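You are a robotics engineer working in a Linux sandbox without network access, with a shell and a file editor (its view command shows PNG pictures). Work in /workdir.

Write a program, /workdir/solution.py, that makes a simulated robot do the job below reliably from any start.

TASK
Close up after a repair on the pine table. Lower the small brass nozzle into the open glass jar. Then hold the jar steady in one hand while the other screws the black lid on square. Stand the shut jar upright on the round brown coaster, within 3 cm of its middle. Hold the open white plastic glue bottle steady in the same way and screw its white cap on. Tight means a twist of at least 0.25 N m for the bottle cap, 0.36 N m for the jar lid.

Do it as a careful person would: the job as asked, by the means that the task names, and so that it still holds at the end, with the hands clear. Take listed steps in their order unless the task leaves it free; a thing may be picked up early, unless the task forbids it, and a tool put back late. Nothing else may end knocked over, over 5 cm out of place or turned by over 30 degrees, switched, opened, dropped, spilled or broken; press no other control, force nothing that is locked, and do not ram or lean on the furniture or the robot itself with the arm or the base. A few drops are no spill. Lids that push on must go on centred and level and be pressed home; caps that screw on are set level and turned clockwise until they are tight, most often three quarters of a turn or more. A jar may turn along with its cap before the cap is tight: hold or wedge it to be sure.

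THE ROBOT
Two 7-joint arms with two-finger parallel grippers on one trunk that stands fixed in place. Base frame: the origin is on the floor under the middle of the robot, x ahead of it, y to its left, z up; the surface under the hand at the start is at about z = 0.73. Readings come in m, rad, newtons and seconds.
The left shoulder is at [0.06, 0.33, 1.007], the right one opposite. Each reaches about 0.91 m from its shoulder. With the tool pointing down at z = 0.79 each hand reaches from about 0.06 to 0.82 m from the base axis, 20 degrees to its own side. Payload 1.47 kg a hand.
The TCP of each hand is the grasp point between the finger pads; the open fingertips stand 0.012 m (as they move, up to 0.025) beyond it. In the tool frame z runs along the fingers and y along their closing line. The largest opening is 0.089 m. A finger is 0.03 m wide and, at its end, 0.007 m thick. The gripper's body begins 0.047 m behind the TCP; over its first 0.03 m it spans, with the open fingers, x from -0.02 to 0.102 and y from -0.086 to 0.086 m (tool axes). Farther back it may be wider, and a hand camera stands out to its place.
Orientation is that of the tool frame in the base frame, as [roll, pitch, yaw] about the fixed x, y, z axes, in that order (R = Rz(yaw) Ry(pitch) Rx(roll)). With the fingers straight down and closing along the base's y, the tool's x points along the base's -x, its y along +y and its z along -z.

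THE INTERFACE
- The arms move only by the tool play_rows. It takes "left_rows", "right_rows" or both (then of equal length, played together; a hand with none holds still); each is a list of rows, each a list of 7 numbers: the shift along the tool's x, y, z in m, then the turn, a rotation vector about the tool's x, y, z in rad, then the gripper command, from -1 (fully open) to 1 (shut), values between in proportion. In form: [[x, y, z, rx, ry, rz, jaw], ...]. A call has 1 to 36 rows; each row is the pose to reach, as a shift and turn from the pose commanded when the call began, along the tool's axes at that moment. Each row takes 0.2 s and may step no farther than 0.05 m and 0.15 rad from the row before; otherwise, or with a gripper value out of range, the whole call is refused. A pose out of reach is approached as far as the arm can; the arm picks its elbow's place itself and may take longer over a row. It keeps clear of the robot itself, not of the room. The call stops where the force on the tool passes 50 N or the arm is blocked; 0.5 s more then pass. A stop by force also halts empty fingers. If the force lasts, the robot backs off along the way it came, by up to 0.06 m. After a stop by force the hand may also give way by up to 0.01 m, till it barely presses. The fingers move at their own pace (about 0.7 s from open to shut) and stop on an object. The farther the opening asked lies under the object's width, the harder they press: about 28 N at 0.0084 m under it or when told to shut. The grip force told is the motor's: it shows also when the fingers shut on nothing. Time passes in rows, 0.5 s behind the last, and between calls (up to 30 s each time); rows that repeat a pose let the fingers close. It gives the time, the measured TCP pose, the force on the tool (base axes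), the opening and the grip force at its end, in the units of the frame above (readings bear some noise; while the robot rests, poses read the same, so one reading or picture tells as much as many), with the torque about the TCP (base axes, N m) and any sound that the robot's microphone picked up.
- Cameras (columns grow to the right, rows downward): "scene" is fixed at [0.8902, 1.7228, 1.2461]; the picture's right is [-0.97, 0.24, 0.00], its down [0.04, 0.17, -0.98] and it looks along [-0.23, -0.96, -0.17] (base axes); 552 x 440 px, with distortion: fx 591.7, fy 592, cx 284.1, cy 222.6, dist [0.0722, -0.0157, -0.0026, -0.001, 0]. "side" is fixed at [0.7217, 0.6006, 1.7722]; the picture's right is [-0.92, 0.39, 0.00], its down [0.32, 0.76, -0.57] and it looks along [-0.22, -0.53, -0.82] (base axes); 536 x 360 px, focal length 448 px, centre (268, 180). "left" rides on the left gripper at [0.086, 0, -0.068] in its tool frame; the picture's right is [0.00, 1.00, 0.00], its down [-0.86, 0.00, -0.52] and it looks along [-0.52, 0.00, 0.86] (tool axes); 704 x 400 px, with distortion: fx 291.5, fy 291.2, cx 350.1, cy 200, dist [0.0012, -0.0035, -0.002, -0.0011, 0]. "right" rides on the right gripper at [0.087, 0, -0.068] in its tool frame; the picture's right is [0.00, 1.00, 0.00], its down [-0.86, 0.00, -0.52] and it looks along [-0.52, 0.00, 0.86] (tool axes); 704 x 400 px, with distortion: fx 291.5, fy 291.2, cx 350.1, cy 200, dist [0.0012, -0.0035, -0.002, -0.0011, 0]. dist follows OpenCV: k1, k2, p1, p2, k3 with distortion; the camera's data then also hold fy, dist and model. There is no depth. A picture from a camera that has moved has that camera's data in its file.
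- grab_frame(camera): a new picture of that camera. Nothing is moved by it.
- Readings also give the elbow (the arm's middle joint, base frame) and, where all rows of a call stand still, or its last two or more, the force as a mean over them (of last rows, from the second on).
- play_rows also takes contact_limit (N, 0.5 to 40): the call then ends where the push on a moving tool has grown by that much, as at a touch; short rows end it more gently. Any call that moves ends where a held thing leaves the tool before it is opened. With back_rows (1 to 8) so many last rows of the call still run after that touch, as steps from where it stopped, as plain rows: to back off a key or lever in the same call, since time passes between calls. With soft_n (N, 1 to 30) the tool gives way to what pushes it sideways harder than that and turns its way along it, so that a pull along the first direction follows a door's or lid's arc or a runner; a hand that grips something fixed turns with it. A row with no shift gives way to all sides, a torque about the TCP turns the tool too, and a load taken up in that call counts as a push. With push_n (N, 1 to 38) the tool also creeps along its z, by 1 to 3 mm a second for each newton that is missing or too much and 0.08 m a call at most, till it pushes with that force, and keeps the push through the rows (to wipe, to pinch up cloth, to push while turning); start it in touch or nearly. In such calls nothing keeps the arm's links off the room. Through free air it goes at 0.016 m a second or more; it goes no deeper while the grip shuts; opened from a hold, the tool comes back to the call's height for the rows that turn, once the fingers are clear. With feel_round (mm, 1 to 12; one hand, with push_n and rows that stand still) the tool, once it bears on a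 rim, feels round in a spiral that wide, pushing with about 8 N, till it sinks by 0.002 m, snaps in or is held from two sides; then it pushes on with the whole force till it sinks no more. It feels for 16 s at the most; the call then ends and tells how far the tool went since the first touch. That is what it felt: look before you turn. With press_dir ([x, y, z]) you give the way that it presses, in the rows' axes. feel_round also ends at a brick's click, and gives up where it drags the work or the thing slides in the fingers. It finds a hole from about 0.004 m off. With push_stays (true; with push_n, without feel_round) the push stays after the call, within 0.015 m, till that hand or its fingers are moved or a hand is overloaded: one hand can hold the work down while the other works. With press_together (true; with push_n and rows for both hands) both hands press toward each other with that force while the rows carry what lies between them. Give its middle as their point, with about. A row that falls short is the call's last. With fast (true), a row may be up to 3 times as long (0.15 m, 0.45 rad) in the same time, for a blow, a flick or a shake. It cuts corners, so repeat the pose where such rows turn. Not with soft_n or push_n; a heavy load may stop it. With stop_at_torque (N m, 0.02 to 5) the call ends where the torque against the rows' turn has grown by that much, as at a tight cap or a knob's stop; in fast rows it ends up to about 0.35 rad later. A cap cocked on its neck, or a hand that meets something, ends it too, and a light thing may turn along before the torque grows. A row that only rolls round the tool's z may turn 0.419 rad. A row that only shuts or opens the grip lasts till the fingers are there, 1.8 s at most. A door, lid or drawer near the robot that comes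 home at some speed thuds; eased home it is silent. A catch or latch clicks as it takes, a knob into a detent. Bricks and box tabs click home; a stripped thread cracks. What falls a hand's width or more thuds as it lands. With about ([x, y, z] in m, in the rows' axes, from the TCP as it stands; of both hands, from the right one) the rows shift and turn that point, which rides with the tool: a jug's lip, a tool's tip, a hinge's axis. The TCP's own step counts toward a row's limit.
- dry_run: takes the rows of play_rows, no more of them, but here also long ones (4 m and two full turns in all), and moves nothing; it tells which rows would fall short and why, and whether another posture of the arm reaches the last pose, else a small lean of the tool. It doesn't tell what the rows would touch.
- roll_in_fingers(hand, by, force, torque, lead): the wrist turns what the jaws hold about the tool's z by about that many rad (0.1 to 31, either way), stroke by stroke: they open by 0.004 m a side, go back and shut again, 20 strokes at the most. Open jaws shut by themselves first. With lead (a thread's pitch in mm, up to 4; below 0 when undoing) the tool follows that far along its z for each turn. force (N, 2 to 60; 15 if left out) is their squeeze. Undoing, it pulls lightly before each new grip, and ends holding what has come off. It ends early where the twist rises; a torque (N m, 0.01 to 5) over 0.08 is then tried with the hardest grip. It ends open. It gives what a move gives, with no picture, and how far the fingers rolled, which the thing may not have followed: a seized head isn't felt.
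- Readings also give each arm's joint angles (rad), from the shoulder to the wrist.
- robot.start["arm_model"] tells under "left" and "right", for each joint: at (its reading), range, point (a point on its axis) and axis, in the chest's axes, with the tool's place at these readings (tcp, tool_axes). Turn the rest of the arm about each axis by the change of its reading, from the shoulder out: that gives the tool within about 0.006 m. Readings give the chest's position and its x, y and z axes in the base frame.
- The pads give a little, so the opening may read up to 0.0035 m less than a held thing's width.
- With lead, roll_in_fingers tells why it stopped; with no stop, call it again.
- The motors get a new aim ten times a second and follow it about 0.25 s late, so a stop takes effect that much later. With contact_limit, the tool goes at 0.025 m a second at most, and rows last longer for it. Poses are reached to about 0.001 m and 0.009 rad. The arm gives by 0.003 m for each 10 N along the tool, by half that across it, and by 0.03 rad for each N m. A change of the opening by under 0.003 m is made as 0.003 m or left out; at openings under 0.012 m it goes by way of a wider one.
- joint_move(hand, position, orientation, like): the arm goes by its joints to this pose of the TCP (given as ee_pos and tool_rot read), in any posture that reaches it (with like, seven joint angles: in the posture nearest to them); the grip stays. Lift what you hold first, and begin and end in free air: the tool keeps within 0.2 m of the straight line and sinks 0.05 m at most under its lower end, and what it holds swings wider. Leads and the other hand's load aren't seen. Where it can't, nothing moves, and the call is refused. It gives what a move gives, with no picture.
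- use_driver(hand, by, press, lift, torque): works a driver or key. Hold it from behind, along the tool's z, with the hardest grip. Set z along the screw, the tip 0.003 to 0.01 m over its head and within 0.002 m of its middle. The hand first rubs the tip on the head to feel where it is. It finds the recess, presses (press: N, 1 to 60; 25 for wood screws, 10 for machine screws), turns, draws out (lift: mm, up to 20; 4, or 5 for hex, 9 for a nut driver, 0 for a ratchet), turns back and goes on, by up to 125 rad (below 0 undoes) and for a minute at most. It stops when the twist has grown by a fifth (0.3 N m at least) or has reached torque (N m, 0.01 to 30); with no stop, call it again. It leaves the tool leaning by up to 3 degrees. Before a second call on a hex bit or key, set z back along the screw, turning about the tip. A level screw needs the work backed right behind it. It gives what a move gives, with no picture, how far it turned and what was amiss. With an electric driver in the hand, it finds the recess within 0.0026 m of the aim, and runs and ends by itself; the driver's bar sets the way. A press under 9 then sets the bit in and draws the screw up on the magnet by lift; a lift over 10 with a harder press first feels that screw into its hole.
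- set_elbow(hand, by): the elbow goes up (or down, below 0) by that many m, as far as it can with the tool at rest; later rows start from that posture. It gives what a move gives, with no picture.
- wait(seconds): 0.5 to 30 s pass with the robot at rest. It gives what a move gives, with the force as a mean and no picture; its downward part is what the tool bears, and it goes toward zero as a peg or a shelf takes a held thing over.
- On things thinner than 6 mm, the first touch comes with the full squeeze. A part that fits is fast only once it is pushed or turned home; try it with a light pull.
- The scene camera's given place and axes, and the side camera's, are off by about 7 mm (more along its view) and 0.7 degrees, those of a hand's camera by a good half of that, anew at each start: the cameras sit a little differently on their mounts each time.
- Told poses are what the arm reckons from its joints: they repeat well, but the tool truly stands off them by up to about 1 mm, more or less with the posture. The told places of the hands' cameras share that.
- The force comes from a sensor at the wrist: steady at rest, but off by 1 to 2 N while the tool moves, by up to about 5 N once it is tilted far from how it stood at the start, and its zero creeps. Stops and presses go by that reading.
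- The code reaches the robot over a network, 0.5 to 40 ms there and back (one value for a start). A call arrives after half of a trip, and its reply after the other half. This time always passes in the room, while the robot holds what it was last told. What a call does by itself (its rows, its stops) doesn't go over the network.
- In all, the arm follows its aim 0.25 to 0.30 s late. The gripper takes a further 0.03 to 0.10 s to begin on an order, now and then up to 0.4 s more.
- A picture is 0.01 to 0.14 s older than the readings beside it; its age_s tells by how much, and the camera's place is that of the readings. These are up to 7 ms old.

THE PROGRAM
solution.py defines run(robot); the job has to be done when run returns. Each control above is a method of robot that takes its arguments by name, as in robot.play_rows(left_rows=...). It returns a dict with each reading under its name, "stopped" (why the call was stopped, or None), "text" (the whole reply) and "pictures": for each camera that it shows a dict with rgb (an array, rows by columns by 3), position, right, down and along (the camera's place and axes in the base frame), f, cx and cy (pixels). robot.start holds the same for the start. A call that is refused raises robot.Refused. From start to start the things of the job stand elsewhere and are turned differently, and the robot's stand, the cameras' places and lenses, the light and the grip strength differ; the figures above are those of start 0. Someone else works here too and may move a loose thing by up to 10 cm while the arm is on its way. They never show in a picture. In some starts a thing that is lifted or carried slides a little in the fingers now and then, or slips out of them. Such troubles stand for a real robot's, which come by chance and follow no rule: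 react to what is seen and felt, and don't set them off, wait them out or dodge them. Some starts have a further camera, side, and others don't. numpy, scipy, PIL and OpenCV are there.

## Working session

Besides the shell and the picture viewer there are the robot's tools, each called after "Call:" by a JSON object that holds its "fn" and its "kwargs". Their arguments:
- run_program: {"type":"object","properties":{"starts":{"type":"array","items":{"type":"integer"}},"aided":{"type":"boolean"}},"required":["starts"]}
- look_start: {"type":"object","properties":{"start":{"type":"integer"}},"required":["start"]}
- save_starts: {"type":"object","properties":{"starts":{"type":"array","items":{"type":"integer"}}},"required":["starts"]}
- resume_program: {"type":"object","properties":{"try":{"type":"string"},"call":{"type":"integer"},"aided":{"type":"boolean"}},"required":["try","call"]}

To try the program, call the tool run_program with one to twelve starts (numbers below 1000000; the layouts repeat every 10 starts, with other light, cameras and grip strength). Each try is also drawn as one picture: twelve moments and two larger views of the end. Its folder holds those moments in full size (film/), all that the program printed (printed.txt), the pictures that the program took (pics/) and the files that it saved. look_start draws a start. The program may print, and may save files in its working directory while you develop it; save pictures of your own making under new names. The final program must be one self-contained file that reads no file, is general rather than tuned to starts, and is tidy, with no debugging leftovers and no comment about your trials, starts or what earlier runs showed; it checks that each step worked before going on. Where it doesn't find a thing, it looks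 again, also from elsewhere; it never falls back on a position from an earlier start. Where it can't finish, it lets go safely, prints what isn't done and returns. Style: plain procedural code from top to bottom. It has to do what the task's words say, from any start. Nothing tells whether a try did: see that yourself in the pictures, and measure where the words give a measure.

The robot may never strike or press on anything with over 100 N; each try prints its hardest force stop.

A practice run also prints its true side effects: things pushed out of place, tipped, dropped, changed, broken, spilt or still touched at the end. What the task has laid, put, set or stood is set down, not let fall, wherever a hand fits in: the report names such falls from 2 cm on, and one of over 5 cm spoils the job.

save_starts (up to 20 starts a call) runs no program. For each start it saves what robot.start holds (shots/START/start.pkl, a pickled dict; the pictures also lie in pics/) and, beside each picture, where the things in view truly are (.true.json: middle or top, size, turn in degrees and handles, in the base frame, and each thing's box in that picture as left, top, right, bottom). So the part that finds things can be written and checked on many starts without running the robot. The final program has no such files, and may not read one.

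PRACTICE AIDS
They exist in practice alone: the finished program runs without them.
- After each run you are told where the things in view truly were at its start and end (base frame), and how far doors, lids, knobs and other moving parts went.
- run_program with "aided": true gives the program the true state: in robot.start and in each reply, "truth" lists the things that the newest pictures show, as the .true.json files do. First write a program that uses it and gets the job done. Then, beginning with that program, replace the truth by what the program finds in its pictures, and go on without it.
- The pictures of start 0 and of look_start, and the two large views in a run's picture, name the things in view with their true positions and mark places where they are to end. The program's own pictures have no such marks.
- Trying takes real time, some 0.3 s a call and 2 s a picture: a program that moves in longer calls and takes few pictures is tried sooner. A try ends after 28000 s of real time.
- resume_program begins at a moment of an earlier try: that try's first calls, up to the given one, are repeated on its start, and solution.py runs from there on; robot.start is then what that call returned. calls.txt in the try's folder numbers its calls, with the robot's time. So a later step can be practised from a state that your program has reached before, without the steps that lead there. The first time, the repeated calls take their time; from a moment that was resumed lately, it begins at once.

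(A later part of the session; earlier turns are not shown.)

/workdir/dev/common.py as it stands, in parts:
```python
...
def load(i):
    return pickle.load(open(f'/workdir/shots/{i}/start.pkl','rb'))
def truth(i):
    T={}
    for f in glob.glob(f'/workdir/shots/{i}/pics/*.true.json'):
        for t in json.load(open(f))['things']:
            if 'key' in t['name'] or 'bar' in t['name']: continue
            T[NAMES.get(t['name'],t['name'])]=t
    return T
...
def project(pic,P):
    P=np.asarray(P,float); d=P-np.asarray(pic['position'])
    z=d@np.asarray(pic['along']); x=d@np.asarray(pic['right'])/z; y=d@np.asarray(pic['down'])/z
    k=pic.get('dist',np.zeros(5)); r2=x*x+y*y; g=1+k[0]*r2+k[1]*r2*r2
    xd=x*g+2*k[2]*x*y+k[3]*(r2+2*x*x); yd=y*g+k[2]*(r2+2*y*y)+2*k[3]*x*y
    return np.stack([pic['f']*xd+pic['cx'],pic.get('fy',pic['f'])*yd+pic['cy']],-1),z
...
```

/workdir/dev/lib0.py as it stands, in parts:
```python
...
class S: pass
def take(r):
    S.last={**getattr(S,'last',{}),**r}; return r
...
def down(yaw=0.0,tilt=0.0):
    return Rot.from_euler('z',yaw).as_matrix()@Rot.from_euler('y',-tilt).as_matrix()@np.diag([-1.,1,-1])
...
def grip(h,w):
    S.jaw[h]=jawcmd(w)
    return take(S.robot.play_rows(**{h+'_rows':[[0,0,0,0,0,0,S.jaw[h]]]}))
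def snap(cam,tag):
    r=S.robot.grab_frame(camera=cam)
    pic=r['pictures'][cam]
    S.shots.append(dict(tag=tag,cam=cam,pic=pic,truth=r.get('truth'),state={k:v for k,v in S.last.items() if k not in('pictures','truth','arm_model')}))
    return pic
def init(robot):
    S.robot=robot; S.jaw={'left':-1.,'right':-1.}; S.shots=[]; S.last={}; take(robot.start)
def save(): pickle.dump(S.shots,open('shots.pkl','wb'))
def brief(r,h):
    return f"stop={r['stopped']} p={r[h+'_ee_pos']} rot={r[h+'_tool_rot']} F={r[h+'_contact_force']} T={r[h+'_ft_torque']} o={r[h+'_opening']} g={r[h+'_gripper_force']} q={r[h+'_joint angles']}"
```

View /workdir/dev/a.png

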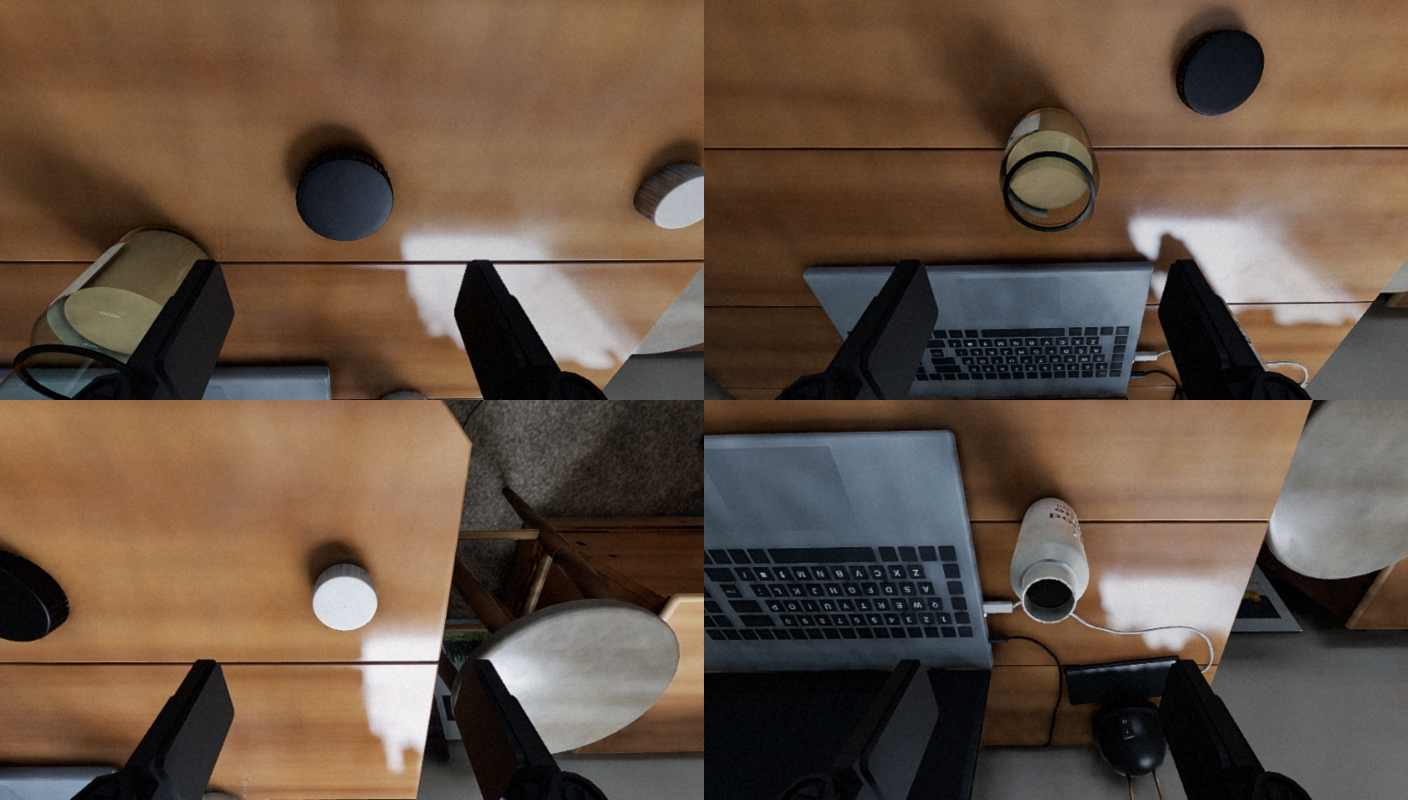

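View /workdir/dev/b.png

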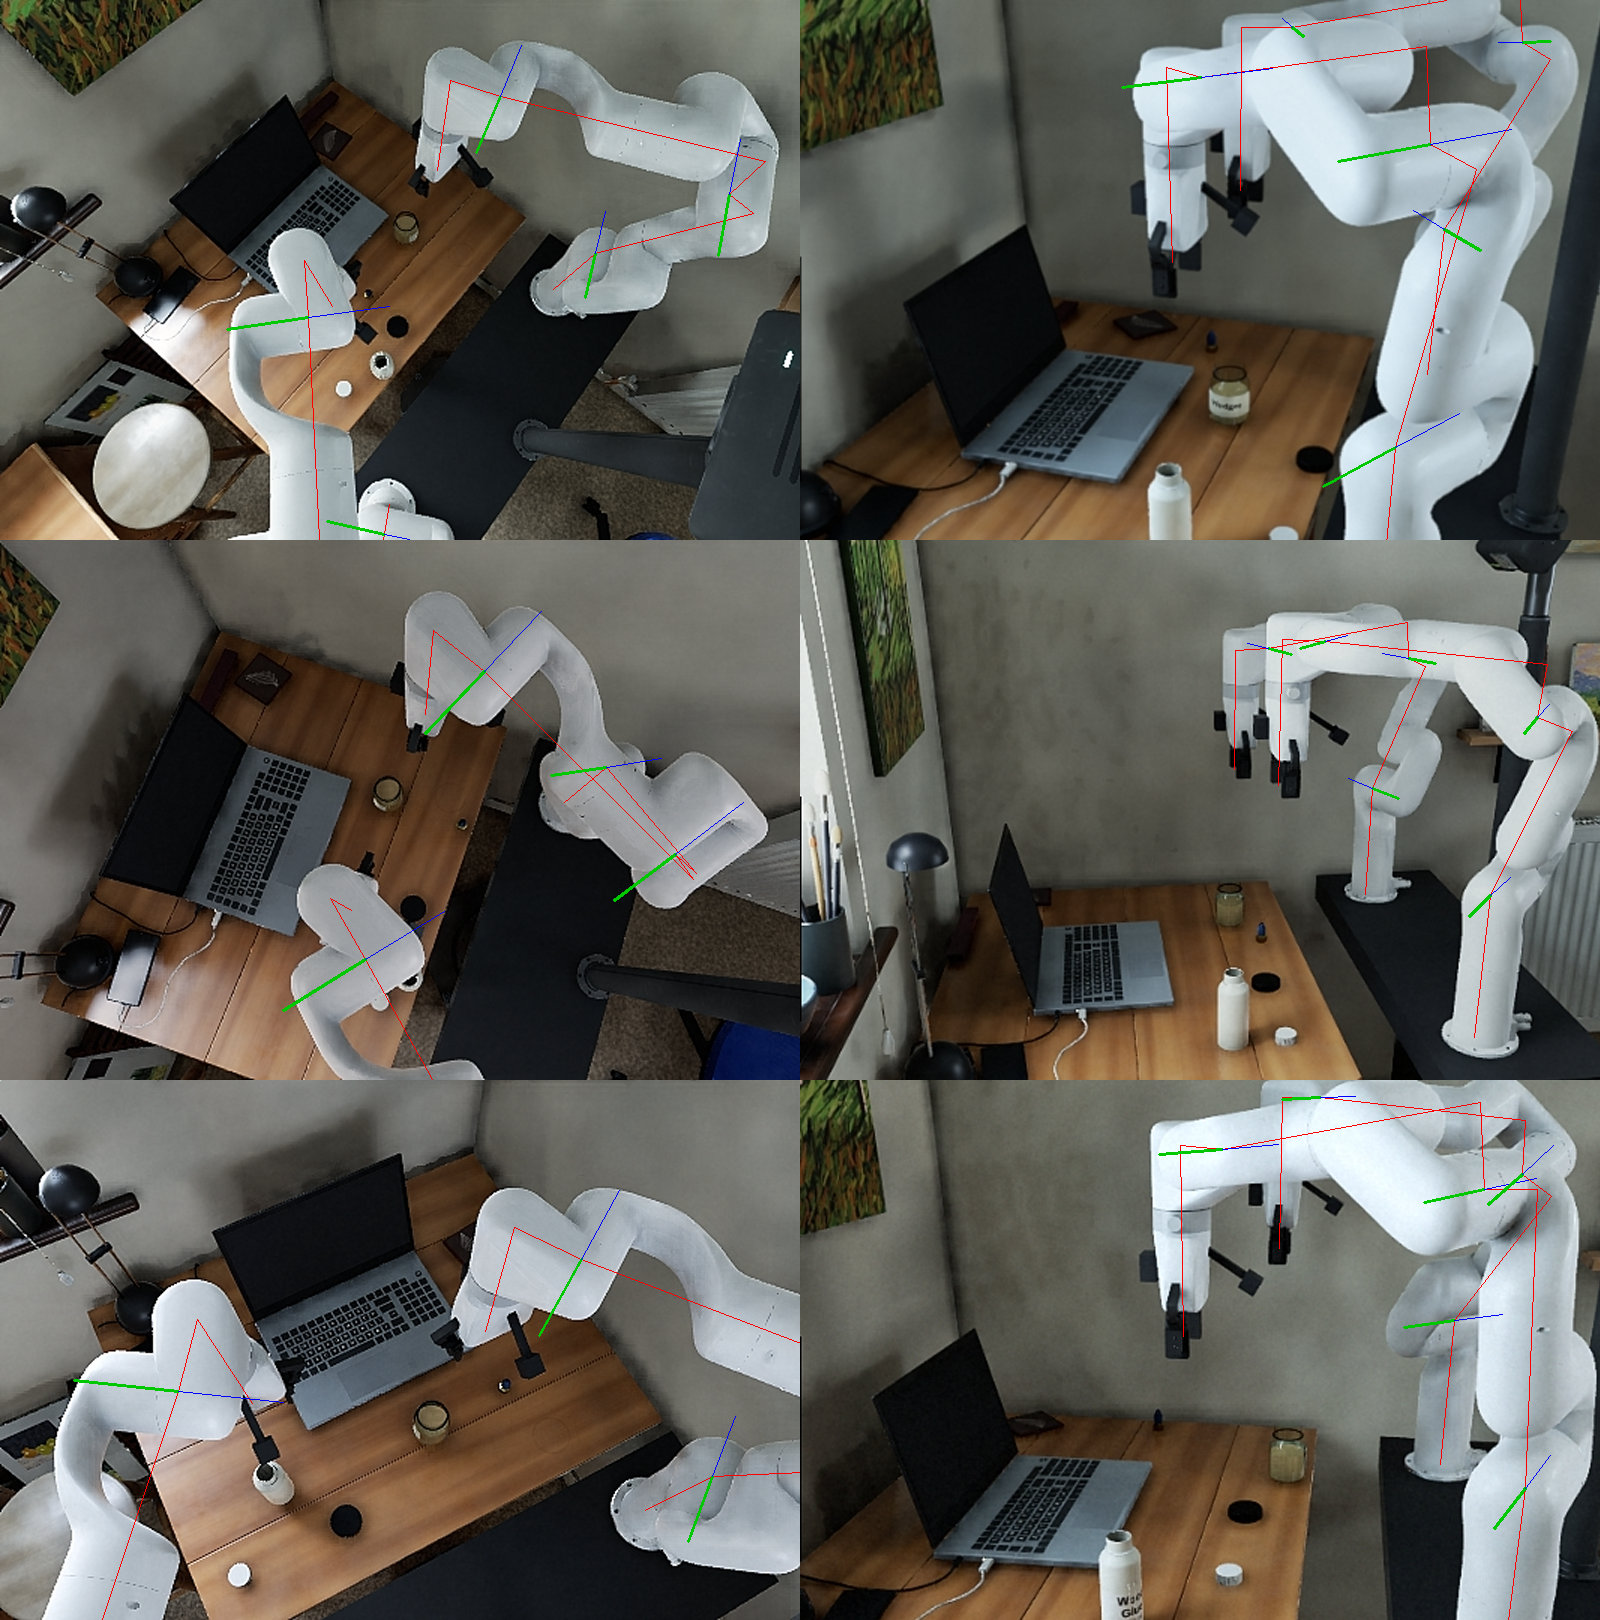

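```bash
cd /workdir; cat > dev/overlay.py <<'E'
import sys; sys.path.insert(0,'/workdir/dev')
from common import *
CAPS=[(0,(0,0,-.25),(0,0,-.10),.048),
(1,(0,0,-.1),(0,0,0),.048),(1,(0,-.015,0),(0,.03,0),.05),
(2,(0,.03,0),(0,.075,0),.048),(2,(0,.075,0),(0,.07,.09),.044),(2,(0,.07,.09),(0,0,.15),.045),(2,(0,0,.13),(0,0,.19),.047),
(3,(0,0,.19),(0,0,.25),.047),(3,(0,0,.25),(.0525,0,.293),.047),(3,(.0525,.02,.293),(.0525,-.02,.293),.047),
(4,(.0525,-.02,.293),(.0525,-.075,.293),.045),(4,(.0525,-.075,.293),(-.015,-.06,.37),.04),(4,(-.015,-.06,.37),(-.025,0,.40),.042),(4,(-.025,0,.39),(-.025,0,.46),.042),
(5,(-.025,0,.46),(-.025,0,.51),.042),(5,(-.025,0,.5),(-.025,-.07,.56),.03),(5,(-.025,-.075,.56),(-.025,-.07,.6355),.033),
(6,(-.025,-.04,.6355),(-.025,.02,.6355),.04),(6,(-.025,0,.6355),(-.101,0,.6355),.04),(6,(-.101,0,.635),(-.101,0,.73),.04)]
def frames(m,q):
    R=np.eye(3);t=np.array([0,0,1.007]);out=[(R,t)]
    for i in range(7):
        a=np.array(m['axis'][i]);a=a/np.linalg.norm(a);p=np.array(m['point'][i])
        Ri=Rot.from_rotvec(a*(q[i]-m['at'][i])).as_matrix()
        t=t+R@(p-Ri@p);R=R@Ri;out.append((R,t))
    return out
def arm_mask(pic,m,q,h,sc,caps=CAPS):
    mask=np.zeros((int(pic['rgb'].shape[0]*sc),int(pic['rgb'].shape[1]*sc)),np.uint8)
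    F0=frames(m,np.zeros(7));F=frames(m,q);sg=1 if h=='right' else -1
    for l,a,b,r in caps:
        for u in np.linspace(0,1,8):
            p=(np.array(a)*(1-u)+np.array(b)*u)*[1,sg,1]+[.06,-.33*sg,1.007]
            p=F[l][0]@(F0[l][0].T@(p-F0[l][1]))+F[l][1]
            uv,z=project(pic,p)
            if z>0.1 and abs(uv).max()<3000: cv2.circle(mask,tuple(int(v) for v in (uv+.5)*sc),int(r*pic['f']/z*sc),255,-1)
    return mask
if __name__=='__main__':
    tiles=[]
    for i,cam in ((8,'side'),(13,'scene'),(4,'side'),(17,'scene'),(5,'side'),(19,'scene')):
        s=load(i);pic=s['pictures'][cam];im=cv2.resize(pic['rgb'][:,:,::-1],None,fx=1.5,fy=1.5,interpolation=cv2.INTER_CUBIC)
        for h,col in (('left',(0,0,255)),('right',(255,0,0))):
            mask=arm_mask(pic,s['arm_model'][h],s[h+'_joint angles'],h,1.5)
            cv2.drawContours(im,cv2.findContours(mask,cv2.RETR_LIST,cv2.CHAIN_APPROX_NONE)[0],-1,col,1)
        tiles.append(im[:540,:800])
    cv2.imwrite('dev/b.png',np.vstack([np.hstack(tiles[k:k+2]) for k in (0,2)]))
E
python3 dev/overlay.py
cat >> dev/common.py <<'E'
def ortho(pic,z=0.73,x0=0.1,x1=1.1,y0=-0.6,y1=0.5,res=0.002):
    X,Y=np.meshgrid(np.arange(x1,x0,-res),np.arange(y1,y0,-res),indexing='ij')
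    uv,d=project(pic,np.stack([X,Y,np.full_like(X,z)],-1))
    uv[d<0.02]=-10
    return cv2.remap(pic['rgb'],uv[...,0].astype('f4'),uv[...,1].astype('f4'),cv2.INTER_LINEAR)
E
python3 -c "
import sys; sys.path.insert(0,'dev')
from common import *
t=[]
for i,cam in ((0,'right'),(3,'right'),(9,'right'),(6,'side'),(8,'right'),(7,'side')):
    im=ortho(load(i)['pictures'][cam])[:,:,::-1].copy()
    for x in np.arange(.2,1.1,.1): cv2.line(im,(0,round((1.1-x)/.002)),(550,round((1.1-x)/.002)),(0,255,0),1); cv2.putText(im,f'{x:.1f}',(0,round((1.1-x)/.002)),0,.4,(0,255,255))
    for y in np.arange(-.5,.5,.1): cv2.line(im,(round((.5-y)/.002),0),(round((.5-y)/.002),500),(0,255,0),1); cv2.putText(im,f'{y:.1f}',(round((.5-y)/.002),12),0,.4,(0,255,255))
    t.append(im)
cv2.imwrite('dev/a.png',np.vstack([np.hstack(t[:3]),np.hstack(t[3:])]))
"
```

```text
(no output)
```

View /workdir/dev/b.png

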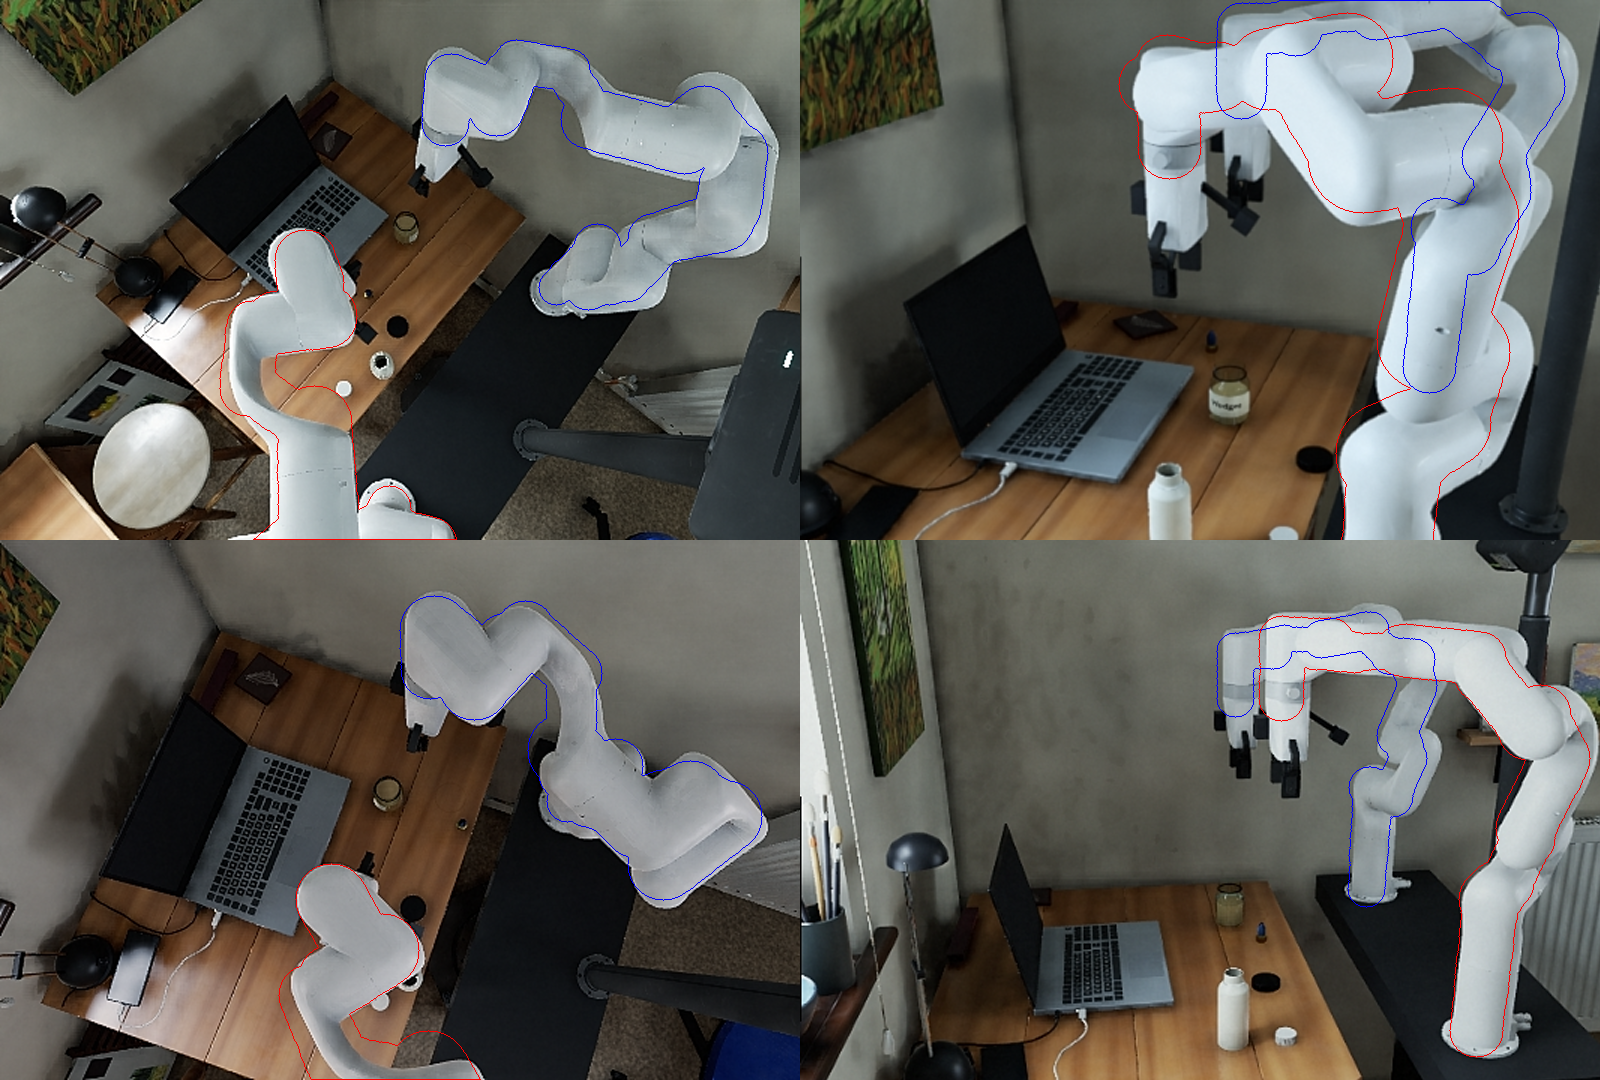

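View /workdir/dev/a.png

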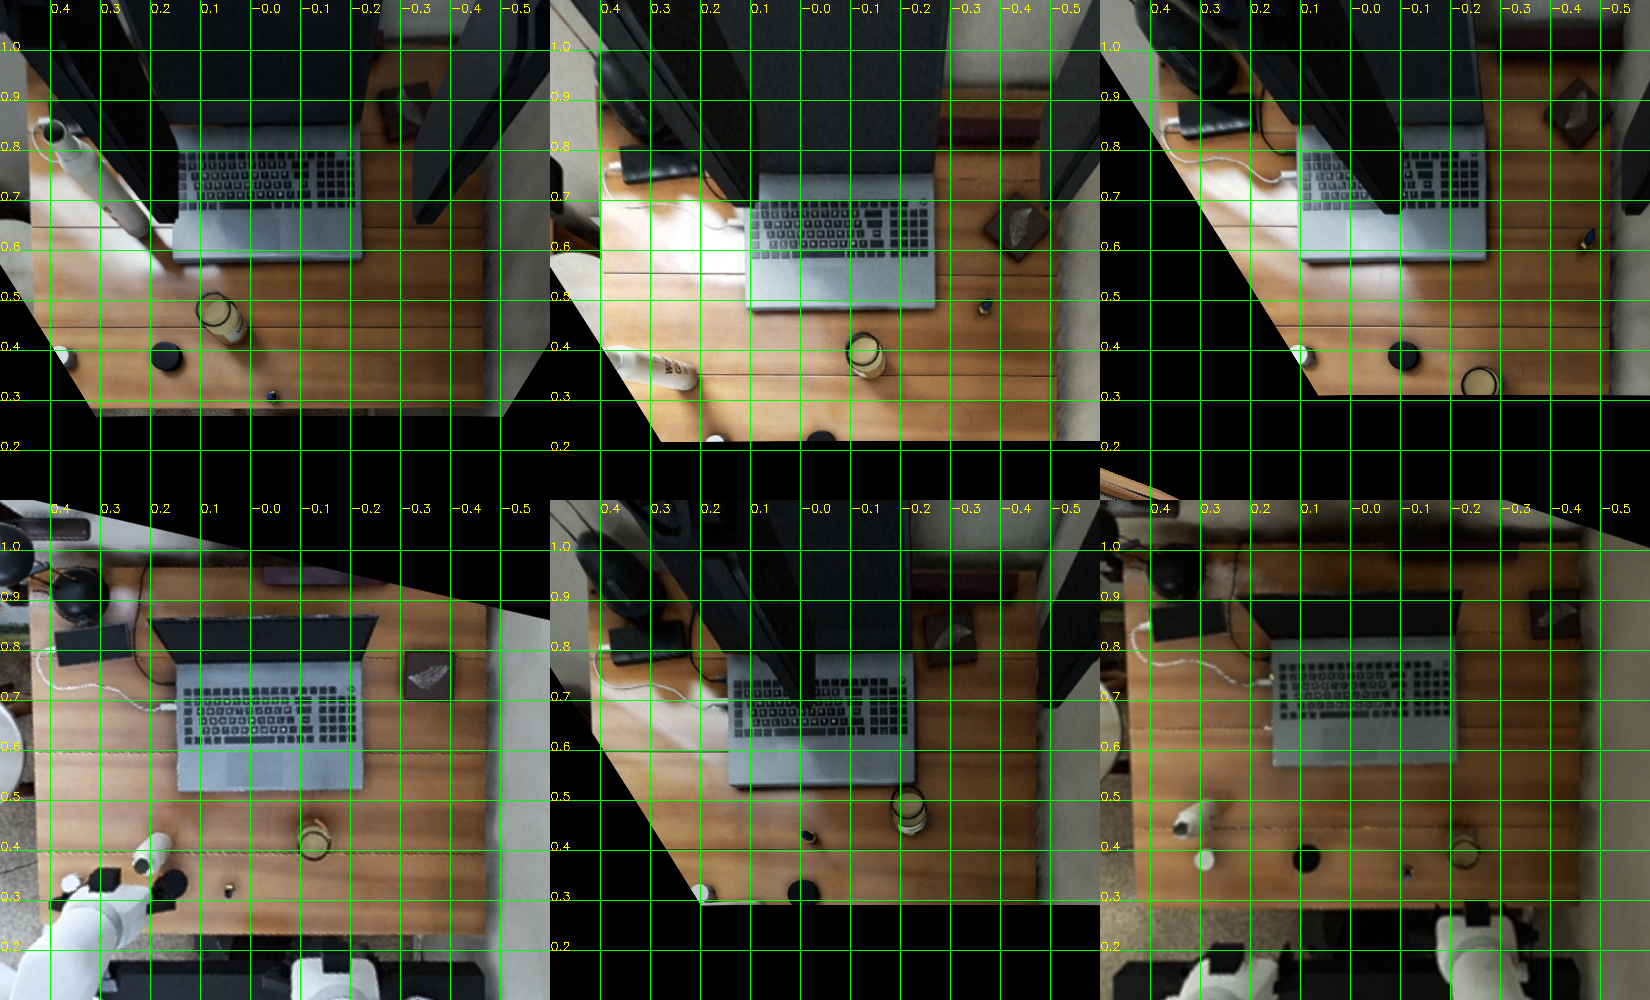

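```bash
cd /workdir; cat > dev/kin0.py <<'E'
LINKS=[(0,(0,0,-.25),(0,0,-.10),.052),
(1,(0,0,-.1),(0,0,0),.05),(1,(0,-.015,0),(0,.03,0),.052),
(2,(0,.03,0),(0,.082,0),.05),(2,(0,.082,0),(0,.072,.09),.046),(2,(0,.072,.09),(0,0,.15),.046),(2,(0,0,.13),(0,0,.19),.048),
(3,(0,0,.19),(0,0,.25),.048),(3,(0,.01,.25),(.0525,.025,.293),.049),(3,(.0525,.025,.293),(.0525,-.02,.293),.049),
(4,(.0525,-.02,.293),(.0525,-.08,.293),.047),(4,(.0525,-.08,.293),(-.02,-.06,.36),.044),(4,(-.02,-.06,.36),(-.025,0,.38),.044),(4,(-.025,0,.38),(-.025,0,.46),.043),
(5,(-.025,0,.46),(-.025,0,.49),.042),(5,(-.025,0,.49),(-.025,-.07,.56),.03),(5,(-.025,-.072,.56),(-.025,-.068,.6355),.034),
(6,(-.025,-.04,.6355),(-.025,.022,.6355),.042),(6,(-.025,0,.6355),(-.101,0,.6355),.041),(6,(-.101,0,.635),(-.101,0,.73),.04)]
def skew(a): return np.array([[0,-a[2],a[1]],[a[2],0,-a[0]],[-a[1],a[0],0]])
def link_frames(arm,Q):
    Q=np.atleast_2d(Q); R=np.tile(np.eye(3),(len(Q),1,1)); t=np.zeros((len(Q),3)); Rs,ts=[R],[t]
    for i in range(7):
        K=skew(arm['axis'][i]); p=arm['point'][i]
        Ri=np.eye(3)+np.sin(Q[:,i,None,None])*K+(1-np.cos(Q[:,i,None,None]))*(K@K)
        t=t+np.einsum('nij,nj->ni',R,p-Ri@p); R=R@Ri; Rs.append(R); ts.append(t)
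    return np.stack(Rs,1),np.stack(ts,1)
def make_arm(start,h):
    m=start['arm_model'][h]; chest=np.array(start['chest position'])
    axis=np.array(m['axis']); axis/=np.linalg.norm(axis,axis=1,keepdims=True)
    told=dict(axis=axis,point=np.array(m['point'])+chest)
    R,t=(v[0] for v in link_frames(told,-np.array(m['at'])))
    arm=dict(axis=np.einsum('kij,kj->ki',R[:7],axis),point=np.einsum('kij,kj->ki',R[:7],told['point'])+t[:7],
      tcp=R[7]@(np.array(m['tcp'])+chest)+t[7],tool=Rot.from_matrix(R[7]@np.array(m['tool_axes']).T).as_matrix(),range=np.array(m['range']))
    sp=[]
    for l,a,b,r in LINKS:
        a,b=np.array(a),np.array(b)
        for u in np.linspace(0,1,int(np.linalg.norm(b-a)/0.035)+2):
            sp.append([l,*((a+u*(b-a))*[1,1 if h=='right' else -1,1]+arm['point'][0]),r])
    sp=np.array(sp); arm['link']=sp[:,0].astype(int); arm['ball']=sp[:,1:4]; arm['radius']=sp[:,4]
    return arm
def tool_pose(arm,Q):
    R,t=link_frames(arm,Q); return R[:,7]@arm['tcp']+t[:,7],R[:,7]@arm['tool']
def jacobian(arm,Q):
    R,t=link_frames(arm,Q); p=R[:,7]@arm['tcp']+t[:,7]
    a=np.einsum('nkij,kj->nki',R[:,:7],arm['axis']); o=np.einsum('nkij,kj->nki',R[:,:7],arm['point'])+t[:,:7]
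    return p,R[:,7]@arm['tool'],np.concatenate([np.cross(a,p[:,None]-o),a],2).transpose(0,2,1)
def solve_ik(arm,P,R,Q,steps=40):
    Q=np.array(np.atleast_2d(Q),float); lo,hi=arm['range'].T
    for _ in range(steps):
        p,r,J=jacobian(arm,Q)
        e=np.concatenate([P-p,Rot.from_matrix(R@r.transpose(0,2,1)).as_rotvec()],1)
        if abs(e).max()<1e-5: break
        dq=np.einsum('nji,nj->ni',J,np.linalg.solve(J@J.transpose(0,2,1)+1e-4*np.eye(6),e[...,None])[...,0])
        dq*=np.minimum(1,0.4/(abs(dq).max(1,keepdims=True)+1e-12))
        Q=np.clip(Q+dq,lo,hi)
    return Q,abs(e).max(1)<5e-4
def balls(arm,Q):
    R,t=link_frames(arm,Q); l=arm['link']
    return np.einsum('nkij,kj->nki',R[:,l],arm['ball'])+t[:,l]
E
cat dev/lib0.py dev/kin0.py > dev/k.py
python3 -c "
import sys; sys.path.insert(0,'dev')
from common import load
from k import *
np.set_printoptions(precision=3,suppress=True)
s=load(0);A={h:make_arm(s,h) for h in('left','right')}
for q in ([0.812,-0.358,-0.197,2.11,-0.07,1.384,-2.503],[0.716,-0.358,-0.12,2.168,0.061,1.3,-2.726],s['right_joint angles']):
    B=balls(A['right'],q)[0]; print((B[:,1]-A['right']['radius']).min())
for i in range(10):
    s2=load(i);B=balls(A['right'],s2['right_joint angles'])[0]; print(i,(B[:,1]-A['right']['radius']).min().round(3),s2['right_joint angles'],s2['left_joint angles'])
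# min-norm prediction of the left arm's moves
q=np.array(s['left_joint angles'])
def track(arm,q,p,R):
    p0,R0=(v[0] for v in tool_pose(arm,q)); w=Rot.from_matrix(R@R0.T).as_rotvec()
    for u in np.linspace(0,1,30)[1:]:
        q=solve_ik(arm,p0+u*(np.array(p)-p0),Rot.from_rotvec(u*w).as_matrix()@R0,q)[0][0]
    return q
for p in ([.383,.261,.98],[.39,.159,.98],[.39,.159,.82]): q=track(A['left'],q,p,down())
print(q,'seen [1.169, -0.073, -0.698, 2.585, -0.084, 0.618, -2.595]')
for p in ([.39,.159,.98],[.447,.036,.98],[.447,.036,.9]): q=track(A['left'],q,p,down())
print(q,'seen [1.199, 0.155, -0.567, 2.084, 0.103, 0.934, -2.566]')
for p in ([.447,.036,.98],[.39,.359,.98],[.39,.359,.82]): q=track(A['left'],q,p,down())
print(q,'seen [0.995, -0.41, -1.15, 2.697, -0.588, 0.714, -2.798]')
for p in ([.39,.359,.98],[.653,.221,.98],[.653,.221,.94]): q=track(A['left'],q,p,down())
print(q,'seen [2.475, -0.984, -1.735, 1.429, -0.97, 1.508, -2.447]')
"
```

```text
-0.4880326495972707
-0.4827290904794222
-0.47299419567421364
0 -0.473 [0.833, -0.298, -0.176, 2.051, -0.052, 1.384, -2.468] [1.018, -0.648, -0.586, 2.227, -0.337, 1.478, -2.578]
1 -0.478 [0.723, -0.267, -0.274, 2.056, -0.073, 1.346, -2.667] [0.834, -0.401, -0.216, 1.96, -0.084, 1.576, -2.506]
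2 -0.477 [0.312, -0.424, -0.026, 2.168, -0.01, 1.398, -2.85] [1.101, -0.25, -0.583, 2.03, -0.14, 1.325, -2.574]
3 -0.525 [0.67, -0.581, -0.161, 2.054, -0.089, 1.662, -2.615] [0.586, -0.155, 0.113, 1.906, 0.017, 1.389, -2.445]
4 -0.389 [-1.075, -0.812, 0.733, 1.969, 0.522, 1.806, 2.754] [0.599, -0.176, 0.086, 1.883, 0.016, 1.435, -2.459]
5 -0.478 [0.585, -0.379, -0.014, 2.075, -0.005, 1.447, -2.567] [1.129, -0.414, -0.62, 2.039, -0.237, 1.45, -2.56]
6 -0.479 [0.667, -0.358, -0.073, 1.96, -0.026, 1.538, -2.543] [1.122, -0.3, -0.614, 2.079, -0.176, 1.314, -2.566]
7 -0.476 [0.356, -0.384, -0.037, 2.122, -0.014, 1.403, -2.817] [0.656, -0.218, -0.003, 1.789, 0.0, 1.571, -2.489]
8 -0.48 [0.354, -0.412, -0.054, 2.096, -0.021, 1.456, -2.834] [1.054, -0.325, -0.363, 2.046, -0.115, 1.403, -2.416]
9 -0.397 [-0.913, -0.583, 0.716, 2.197, 0.374, 1.419, 2.798] [0.646, -0.133, 0.073, 1.936, 0.01, 1.339, -2.424]
[ 1.223 -0.078 -0.753  2.586 -0.093  0.615 -2.594] seen [1.169, -0.073, -0.698, 2.585, -0.084, 0.618, -2.595]
[ 1.254  0.159 -0.626  2.085  0.116  0.931 -2.577] seen [1.199, 0.155, -0.567, 2.084, 0.103, 0.934, -2.566]
[ 1.007 -0.414 -1.161  2.694 -0.598  0.714 -2.787] seen [0.995, -0.41, -1.15, 2.697, -0.588, 0.714, -2.798]
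[ 0.423  0.493 -0.313  1.48   0.157  1.194 -3.054] seen [2.475, -0.984, -1.735, 1.429, -0.97, 1.508, -2.447]
```

```bash
cd /workdir; cat > dev/e2.py <<'E'
def jm(h,q):
    p,R=(v[0] for v in tool_pose(S.A[h],q)); t0=time.time(); ts=S.last['time']
    try: r=take(S.robot.joint_move(hand=h,position=p.tolist(),orientation=Rot.from_matrix(R).as_euler('xyz').tolist(),like=[float(v) for v in q]))
    except S.robot.Refused as e: print('REFUSED',e); return
    print(h,'want',np.round(q,3).tolist(),'dq',np.round(r[h+'_joint angles']-q,3).tolist(),'dp',np.round(r[h+'_ee_pos']-p,4),'stop',r['stopped'],'sim',round(r['time']-ts,1),'real',round(time.time()-t0,1))
    return r
def best(h,p,R):
    arm=S.A[h]; q0=np.array(S.last[h+'_joint angles']); rng=np.random.default_rng(0)
    Q,ok=solve_ik(arm,np.array(p),R,q0+rng.normal(0,.7,(200,7))); Q=Q[ok]
    B=balls(arm,Q); wall=(B[:,:,1]-arm['radius'])[:,arm['link']>1].min(1)+0.485
    lim=np.minimum(Q-arm['range'][:,0],arm['range'][:,1]-Q).min(1)
    c=np.linalg.norm(Q-q0,axis=1)+50*np.maximum(0,0.05-wall)+5*np.maximum(0,0.3-lim)
    q=Q[c.argmin()]; path=np.linspace(q0,q,30); print('wall on way',(balls(arm,path)[:,:,1]-arm['radius']).min(1)[::5].round(3))
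    return q
def run(robot):
    init(robot); S.A={h:make_arm(robot.start,h) for h in('left','right')}
    r=jm('right',best('right',[0.42,-0.12,0.93],down())); print(r['text'][-700:])
    jm('left',best('left',[0.42,0.08,1.01],down(-math.pi/2,math.radians(59))))
    for w in (0.089,0.012):
        r=grip('right',w); snap('left',f'y{w}')
    jm('right',best('right',[0.42,-0.12,0.93],down(math.pi/2)))
    for w in (0.089,0.066,0.037,0.012):
        r=grip('right',w); snap('left',f'x{w}')
    r=grip('right',0.056)
    print(brief(r,'right'))
    r=take(robot.roll_in_fingers(hand='right',by=1.0,force=10)); print(r['text'][-500:]); print(brief(r,'right'))
    r=take(robot.set_elbow(hand='left',by=0.03)); print(r['text'][-300:]); print(brief(r,'left'))
    save()
E
cat dev/lib0.py dev/kin0.py dev/e2.py > solution.py
```

```text
(no output)
```

Call:
{"fn": "run_program", "kwargs": {"starts": [0]}}

```text
start 0: the program ran to its end; ended at 24 s after 18 calls; force stops 0; side effects: none; picture: runs/003_start0/film.png
truly, at the start (base frame, m): spray nozzle middle [0.31, -0.048, 0.751], turned -103.0 degrees; jar of fittings middle [0.447, 0.036, 0.779], turned 4.0 degrees; coaster middle [0.877, -0.316, 0.734], turned 12.0 degrees; wood glue bottle middle [0.653, 0.221, 0.799], turned -136.0 degrees; bottle cap middle [0.39, 0.359, 0.738], turned -90.0 degrees; jar lid middle [0.39, 0.159, 0.737], turned -90.0 degrees
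truly, at the end (base frame, m): spray nozzle middle [0.31, -0.048, 0.751], turned -103.0 degrees; jar of fittings middle [0.447, 0.036, 0.779], turned 4.0 degrees; coaster middle [0.877, -0.316, 0.734], turned 12.0 degrees; wood glue bottle middle [0.653, 0.221, 0.799], turned -136.0 degrees; jar lid middle [0.39, 0.159, 0.737], turned -90.0 degrees; laptop slash key middle [0.698, -0.083, 0.747], slid to -0.0 (shut 0.0, open 0.002); laptop stop key middle [0.697, -0.064, 0.747], slid to -0.0 (shut 0.0, open 0.002); laptop space bar middle [0.677, 0.002, 0.747], slid to -0.0 (shut 0.0, open 0.002); laptop comma key middle [0.697, -0.045, 0.747], slid to -0.0 (shut 0.0, open 0.002); laptop m key middle [0.697, -0.026, 0.747], slid to -0.0 (shut 0.0, open 0.002); laptop enter key middle [0.717, -0.109, 0.747], slid to -0.0 (shut 0.0, open 0.002); laptop n key middle [0.696, -0.007, 0.747], slid to -0.0 (shut 0.0, open 0.002); laptop semicolon key middle [0.717, -0.078, 0.747], slid to -0.0 (shut 0.0, open 0.002); laptop middle [0.705, -0.037, 0.738], turned -89.0 degrees; laptop l key middle [0.716, -0.059, 0.747], slid to -0.0 (shut 0.0, open 0.002); laptop b key middle [0.696, 0.012, 0.747], slid to -0.0 (shut 0.0, open 0.002)
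truly, parts that move: laptop slash key slides from 0 (shut) to 2 (open) mm: -0 at the start, -0 to -0 on the way, -0 at the end; laptop stop key slides from 0 (shut) to 2 (open) mm: -0 at the start, -0 to -0 on the way, -0 at the end; laptop space bar slides from 0 (shut) to 2 (open) mm: -0 at the start, -0 to -0 on the way, -0 at the end; laptop comma key slides from 0 (shut) to 2 (open) mm: -0 at the start, -0 to -0 on the way, -0 at the end; laptop m key slides from 0 (shut) to 2 (open) mm: -0 at the start, -0 to -0 on the way, -0 at the end; laptop enter key slides from 0 (shut) to 2 (open) mm: -0 at the start, -0 to -0 on the way, -0 at the end; laptop n key slides from 0 (shut) to 2 (open) mm: -0 at the start, -0 to -0 on the way, -0 at the end; laptop semicolon key slides from 0 (shut) to 2 (open) mm: -0 at the start, -0 to -0 on the way, -0 at the end
829, 0.2609, 1.0627]
left_tool_rot: [-3.136, 0.002, -3.139]
left_contact_force: [0.1, 0.0, 0.0]
left_ft_torque: [-0.01, 0.01, 0.0]
left_opening: 0.0888
left_gripper_force: 0.1
left_joint angles: [1.018, -0.646, -0.586, 2.227, -0.337, 1.478, -2.578]
left_elbow: [0.0101, 0.466, 1.267]
right_ee_pos: [0.4201, -0.1197, 0.9297]
right_tool_rot: [-3.138, -0.002, -3.142]
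right_contact_force: [0.6, 0.1, 0.7]
right_ft_torque: [-0.01, 0.08, 0.01]
right_opening: 0.0888
right_gripper_force: 0.0
right_joint angles: [0.412, -0.129, 0.115, 2.293, 0.016, 0.979, -2.627]
right_elbow: [0.0699, -0.319, 1.304]
chest position: [0.0, 0.0001, 1.007]
chest axes: [[1.0, 0.0, 0.0], [0.0, 1.0, 0.0], [0.0, 0.0, 1.0]]
wall on way [0.221 0.228 0.214 0.185 0.157 0.151]
left want [2.207, -0.506, -1.976, 2.037, -2.381, -0.868, -1.932] dq [-0.017, -0.03, 0.037, -0.009, -0.043, 0.018, 0.042] dp [ 0.0003 -0.0004 -0.0002] stop None sim 3.8 real 8.1
wall on way [-0.435 -0.436 -0.417 -0.396 -0.394 -0.392]
right want [-1.054, -0.901, 1.296, 2.225, 0.881, 1.361, 1.413] dq [0.012, 0.027, 0.001, 0.004, -0.021, -0.022, 0.015] dp [ 0.0001 -0.0002  0.0001] stop None sim 5.6 real 9.9
stop=None p=[0.4201, -0.1201, 0.9302] rot=[-3.14, 0.0, -1.571] F=[-0.1, 0.0, 0.2] T=[0.0, -0.03, 0.01] o=0.056 g=0.1 q=[-1.04, -0.874, 1.297, 2.229, 0.86, 1.339, 1.428]
.1201, 0.9302]
right_tool_rot: [-3.14, 0.0, -1.571]
right_contact_force: [-0.1, 0.2, 0.0]
right_mean force: [-0.02, 0.13, 0.08]
right_ft_torque: [-0.02, -0.03, 0.01]
right_opening: 0.0
right_gripper_force: 20.3
right_joint angles: [-1.04, -0.874, 1.297, 2.229, 0.86, 1.339, 1.428]
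right_elbow: [-0.0049, -0.118, 1.2058]
chest position: [-0.0001, 0.0001, 1.007]
chest axes: [[1.0, 0.0, 0.0], [0.0, 1.0, 0.0], [0.0, 0.0, 1.0]]
fingers rolled: 0.0
strokes: 0
stopped: the jaws are shut, and hold nothing
stop=the jaws are shut, and hold nothing p=[0.4201, -0.1201, 0.9302] rot=[-3.14, 0.0, -1.571] F=[-0.1, 0.2, 0.0] T=[-0.02, -0.03, 0.01] o=0.0 g=20.3 q=[-1.04, -0.874, 1.297, 2.229, 0.86, 1.339, 1.428]
0, 0.3]
right_ft_torque: [0.01, 0.0, 0.0]
right_opening: 0.0
right_gripper_force: 20.7
right_joint angles: [-1.04, -0.874, 1.297, 2.229, 0.86, 1.339, 1.428]
right_elbow: [-0.0049, -0.118, 1.2058]
chest position: [-0.0001, 0.0001, 1.007]
chest axes: [[1.0, 0.0, 0.0], [0.0, 1.0, 0.0], [0.0, 0.0, 1.0]]
stop=None p=[0.4197, 0.0801, 1.0098] rot=[-3.133, 1.03, 1.578] F=[0.5, -1.0, -1.1] T=[-0.02, 0.1, -0.02] o=0.0888 g=0.1 q=[2.588, -0.297, -2.485, 2.084, -2.1, -1.049, -2.157]
```

```bash
cd /workdir; python3 -c "
import sys; sys.path.insert(0,'dev')
from common import *
sh=pickle.load(open('runs/003_start0/shots.pkl','rb'))
t=[]
for s in sh:
    st=s['state'];p=np.array(st['right_ee_pos']);R=Rot.from_euler('xyz',st['right_tool_rot']).as_matrix()
    ax=0 if s['tag'][0]=='y' else 1
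    res=0.0005
    Z,U=np.meshgrid(np.arange(-.16,.04,res),np.arange(-.12,.12,res),indexing='ij')
    P=p+Z[...,None]*R[:,2]+U[...,None]*R[:,ax]
    uv,d=project(s['pic'],P)
    im=cv2.remap(s['pic']['rgb'],uv[...,0].astype('f4'),uv[...,1].astype('f4'),cv2.INTER_CUBIC)[:,:,::-1]
    im=((im/255.)**0.6*255).astype('u1').copy()
    for z in np.arange(-.16,.04,.02): cv2.line(im,(0,round((z+.16)/res)),(480,round((z+.16)/res)),(0,200,0),1); cv2.putText(im,f'{z*1000:.0f}',(0,round((z+.16)/res)),0,.4,(0,0,255))
    for u in np.arange(-.12,.12,.02): cv2.line(im,(round((u+.12)/res),0),(round((u+.12)/res),400),(0,200,0),1); cv2.putText(im,f'{u*1000:.0f}',(round((u+.12)/res),395),0,.4,(0,0,255))
    cv2.putText(im,s['tag'],(300,20),0,.6,(0,0,255),2)
    t.append(im)
cv2.imwrite('dev/a.png',np.vstack([np.hstack(t[:3]),np.hstack(t[3:])]))
print(sh[0]['pic']['position'])
"
```

```text
[0.4199 0.1826 0.9699]
```

View /workdir/dev/a.png

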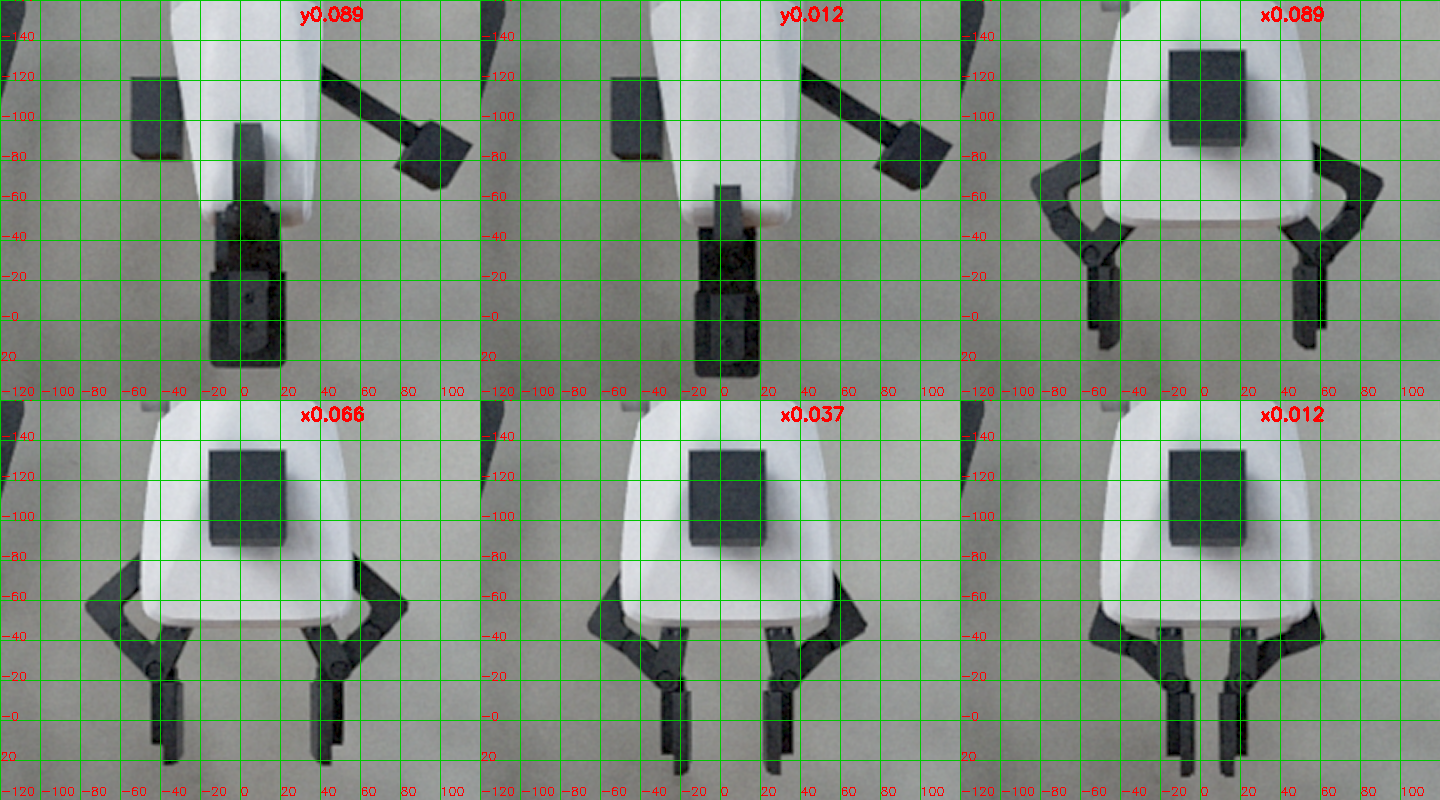

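```bash
cd /workdir; cat >> dev/common.py <<'E'
def profile(pic,c,hw,h,res,grid=0.01,u=None,z0=0.72):
    c=np.array([c[0],c[1],0.]); d=c-pic['position']; d[2]=0; d/=np.linalg.norm(d)
    if u is None: u=np.array([d[1],-d[0],0])
    Z,U=np.meshgrid(np.arange(z0+h,z0,-res),np.arange(-hw,hw,res),indexing='ij')
    uv,_=project(pic,c+Z[...,None]*[0,0,1]+U[...,None]*u)
    im=cv2.remap(pic['rgb'],uv[...,0].astype('f4'),uv[...,1].astype('f4'),cv2.INTER_CUBIC)[:,:,::-1]
    im=((im/255.)**0.7*255).astype('u1').copy()
    for z in np.arange(0.73,z0+h,grid): y=round((z0+h-z)/res); cv2.line(im,(0,y),(25,y),(0,255,0),1); cv2.line(im,(im.shape[1]-25,y),(im.shape[1],y),(0,255,0),1); cv2.putText(im,f'{(z-.73)*1000:.0f}',(0,y),0,.35,(0,0,255))
    for x in np.arange(-hw,hw,grid): X=round((x+hw)/res); cv2.line(im,(X,0),(X,12),(0,255,0),1); cv2.putText(im,f'{x*1000:.0f}',(X,22),0,.3,(0,0,255))
    return im
def backproject(pic,uv,z):
    d=np.array(pic['along'])+(uv[0]-pic['cx'])/pic['f']*np.array(pic['right'])+(uv[1]-pic['cy'])/pic['f']*np.array(pic['down'])
    return pic['position']+d*(z-pic['position'][2])/d[2]
E
python3 -c "
import sys; sys.path.insert(0,'dev')
from common import *
t=[]
for i,n in ((12,'jar'),(10,'jar'),(12,'bottle'),(18,'nozzle')):
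    t.append(profile(load(i)['pictures']['scene'],truth(i)[n]['centre'],0.05,0.16,0.0003))
t.append(profile(load(17)['pictures']['scene'],[0.835,0.15],0.15,0.48,0.0009,0.03,np.array([1.,0,0])))
cv2.imwrite('dev/a.png',np.hstack([x[:533] for x in t]))
print(backproject(load(5)['pictures']['side'],(597/1.5,437/1.5),0.74) , backproject(load(4)['pictures']['side'],(597/1.5,437/1.5),0.74),backproject(load(8)['pictures']['side'],(530/1.5,439/1.5),0.74))
"
```

```text
[ 0.08991808 -0.2472319   0.74      ] [-0.10818612  0.00601346  0.74      ] [-0.10361054  0.01159654  0.74      ]
```

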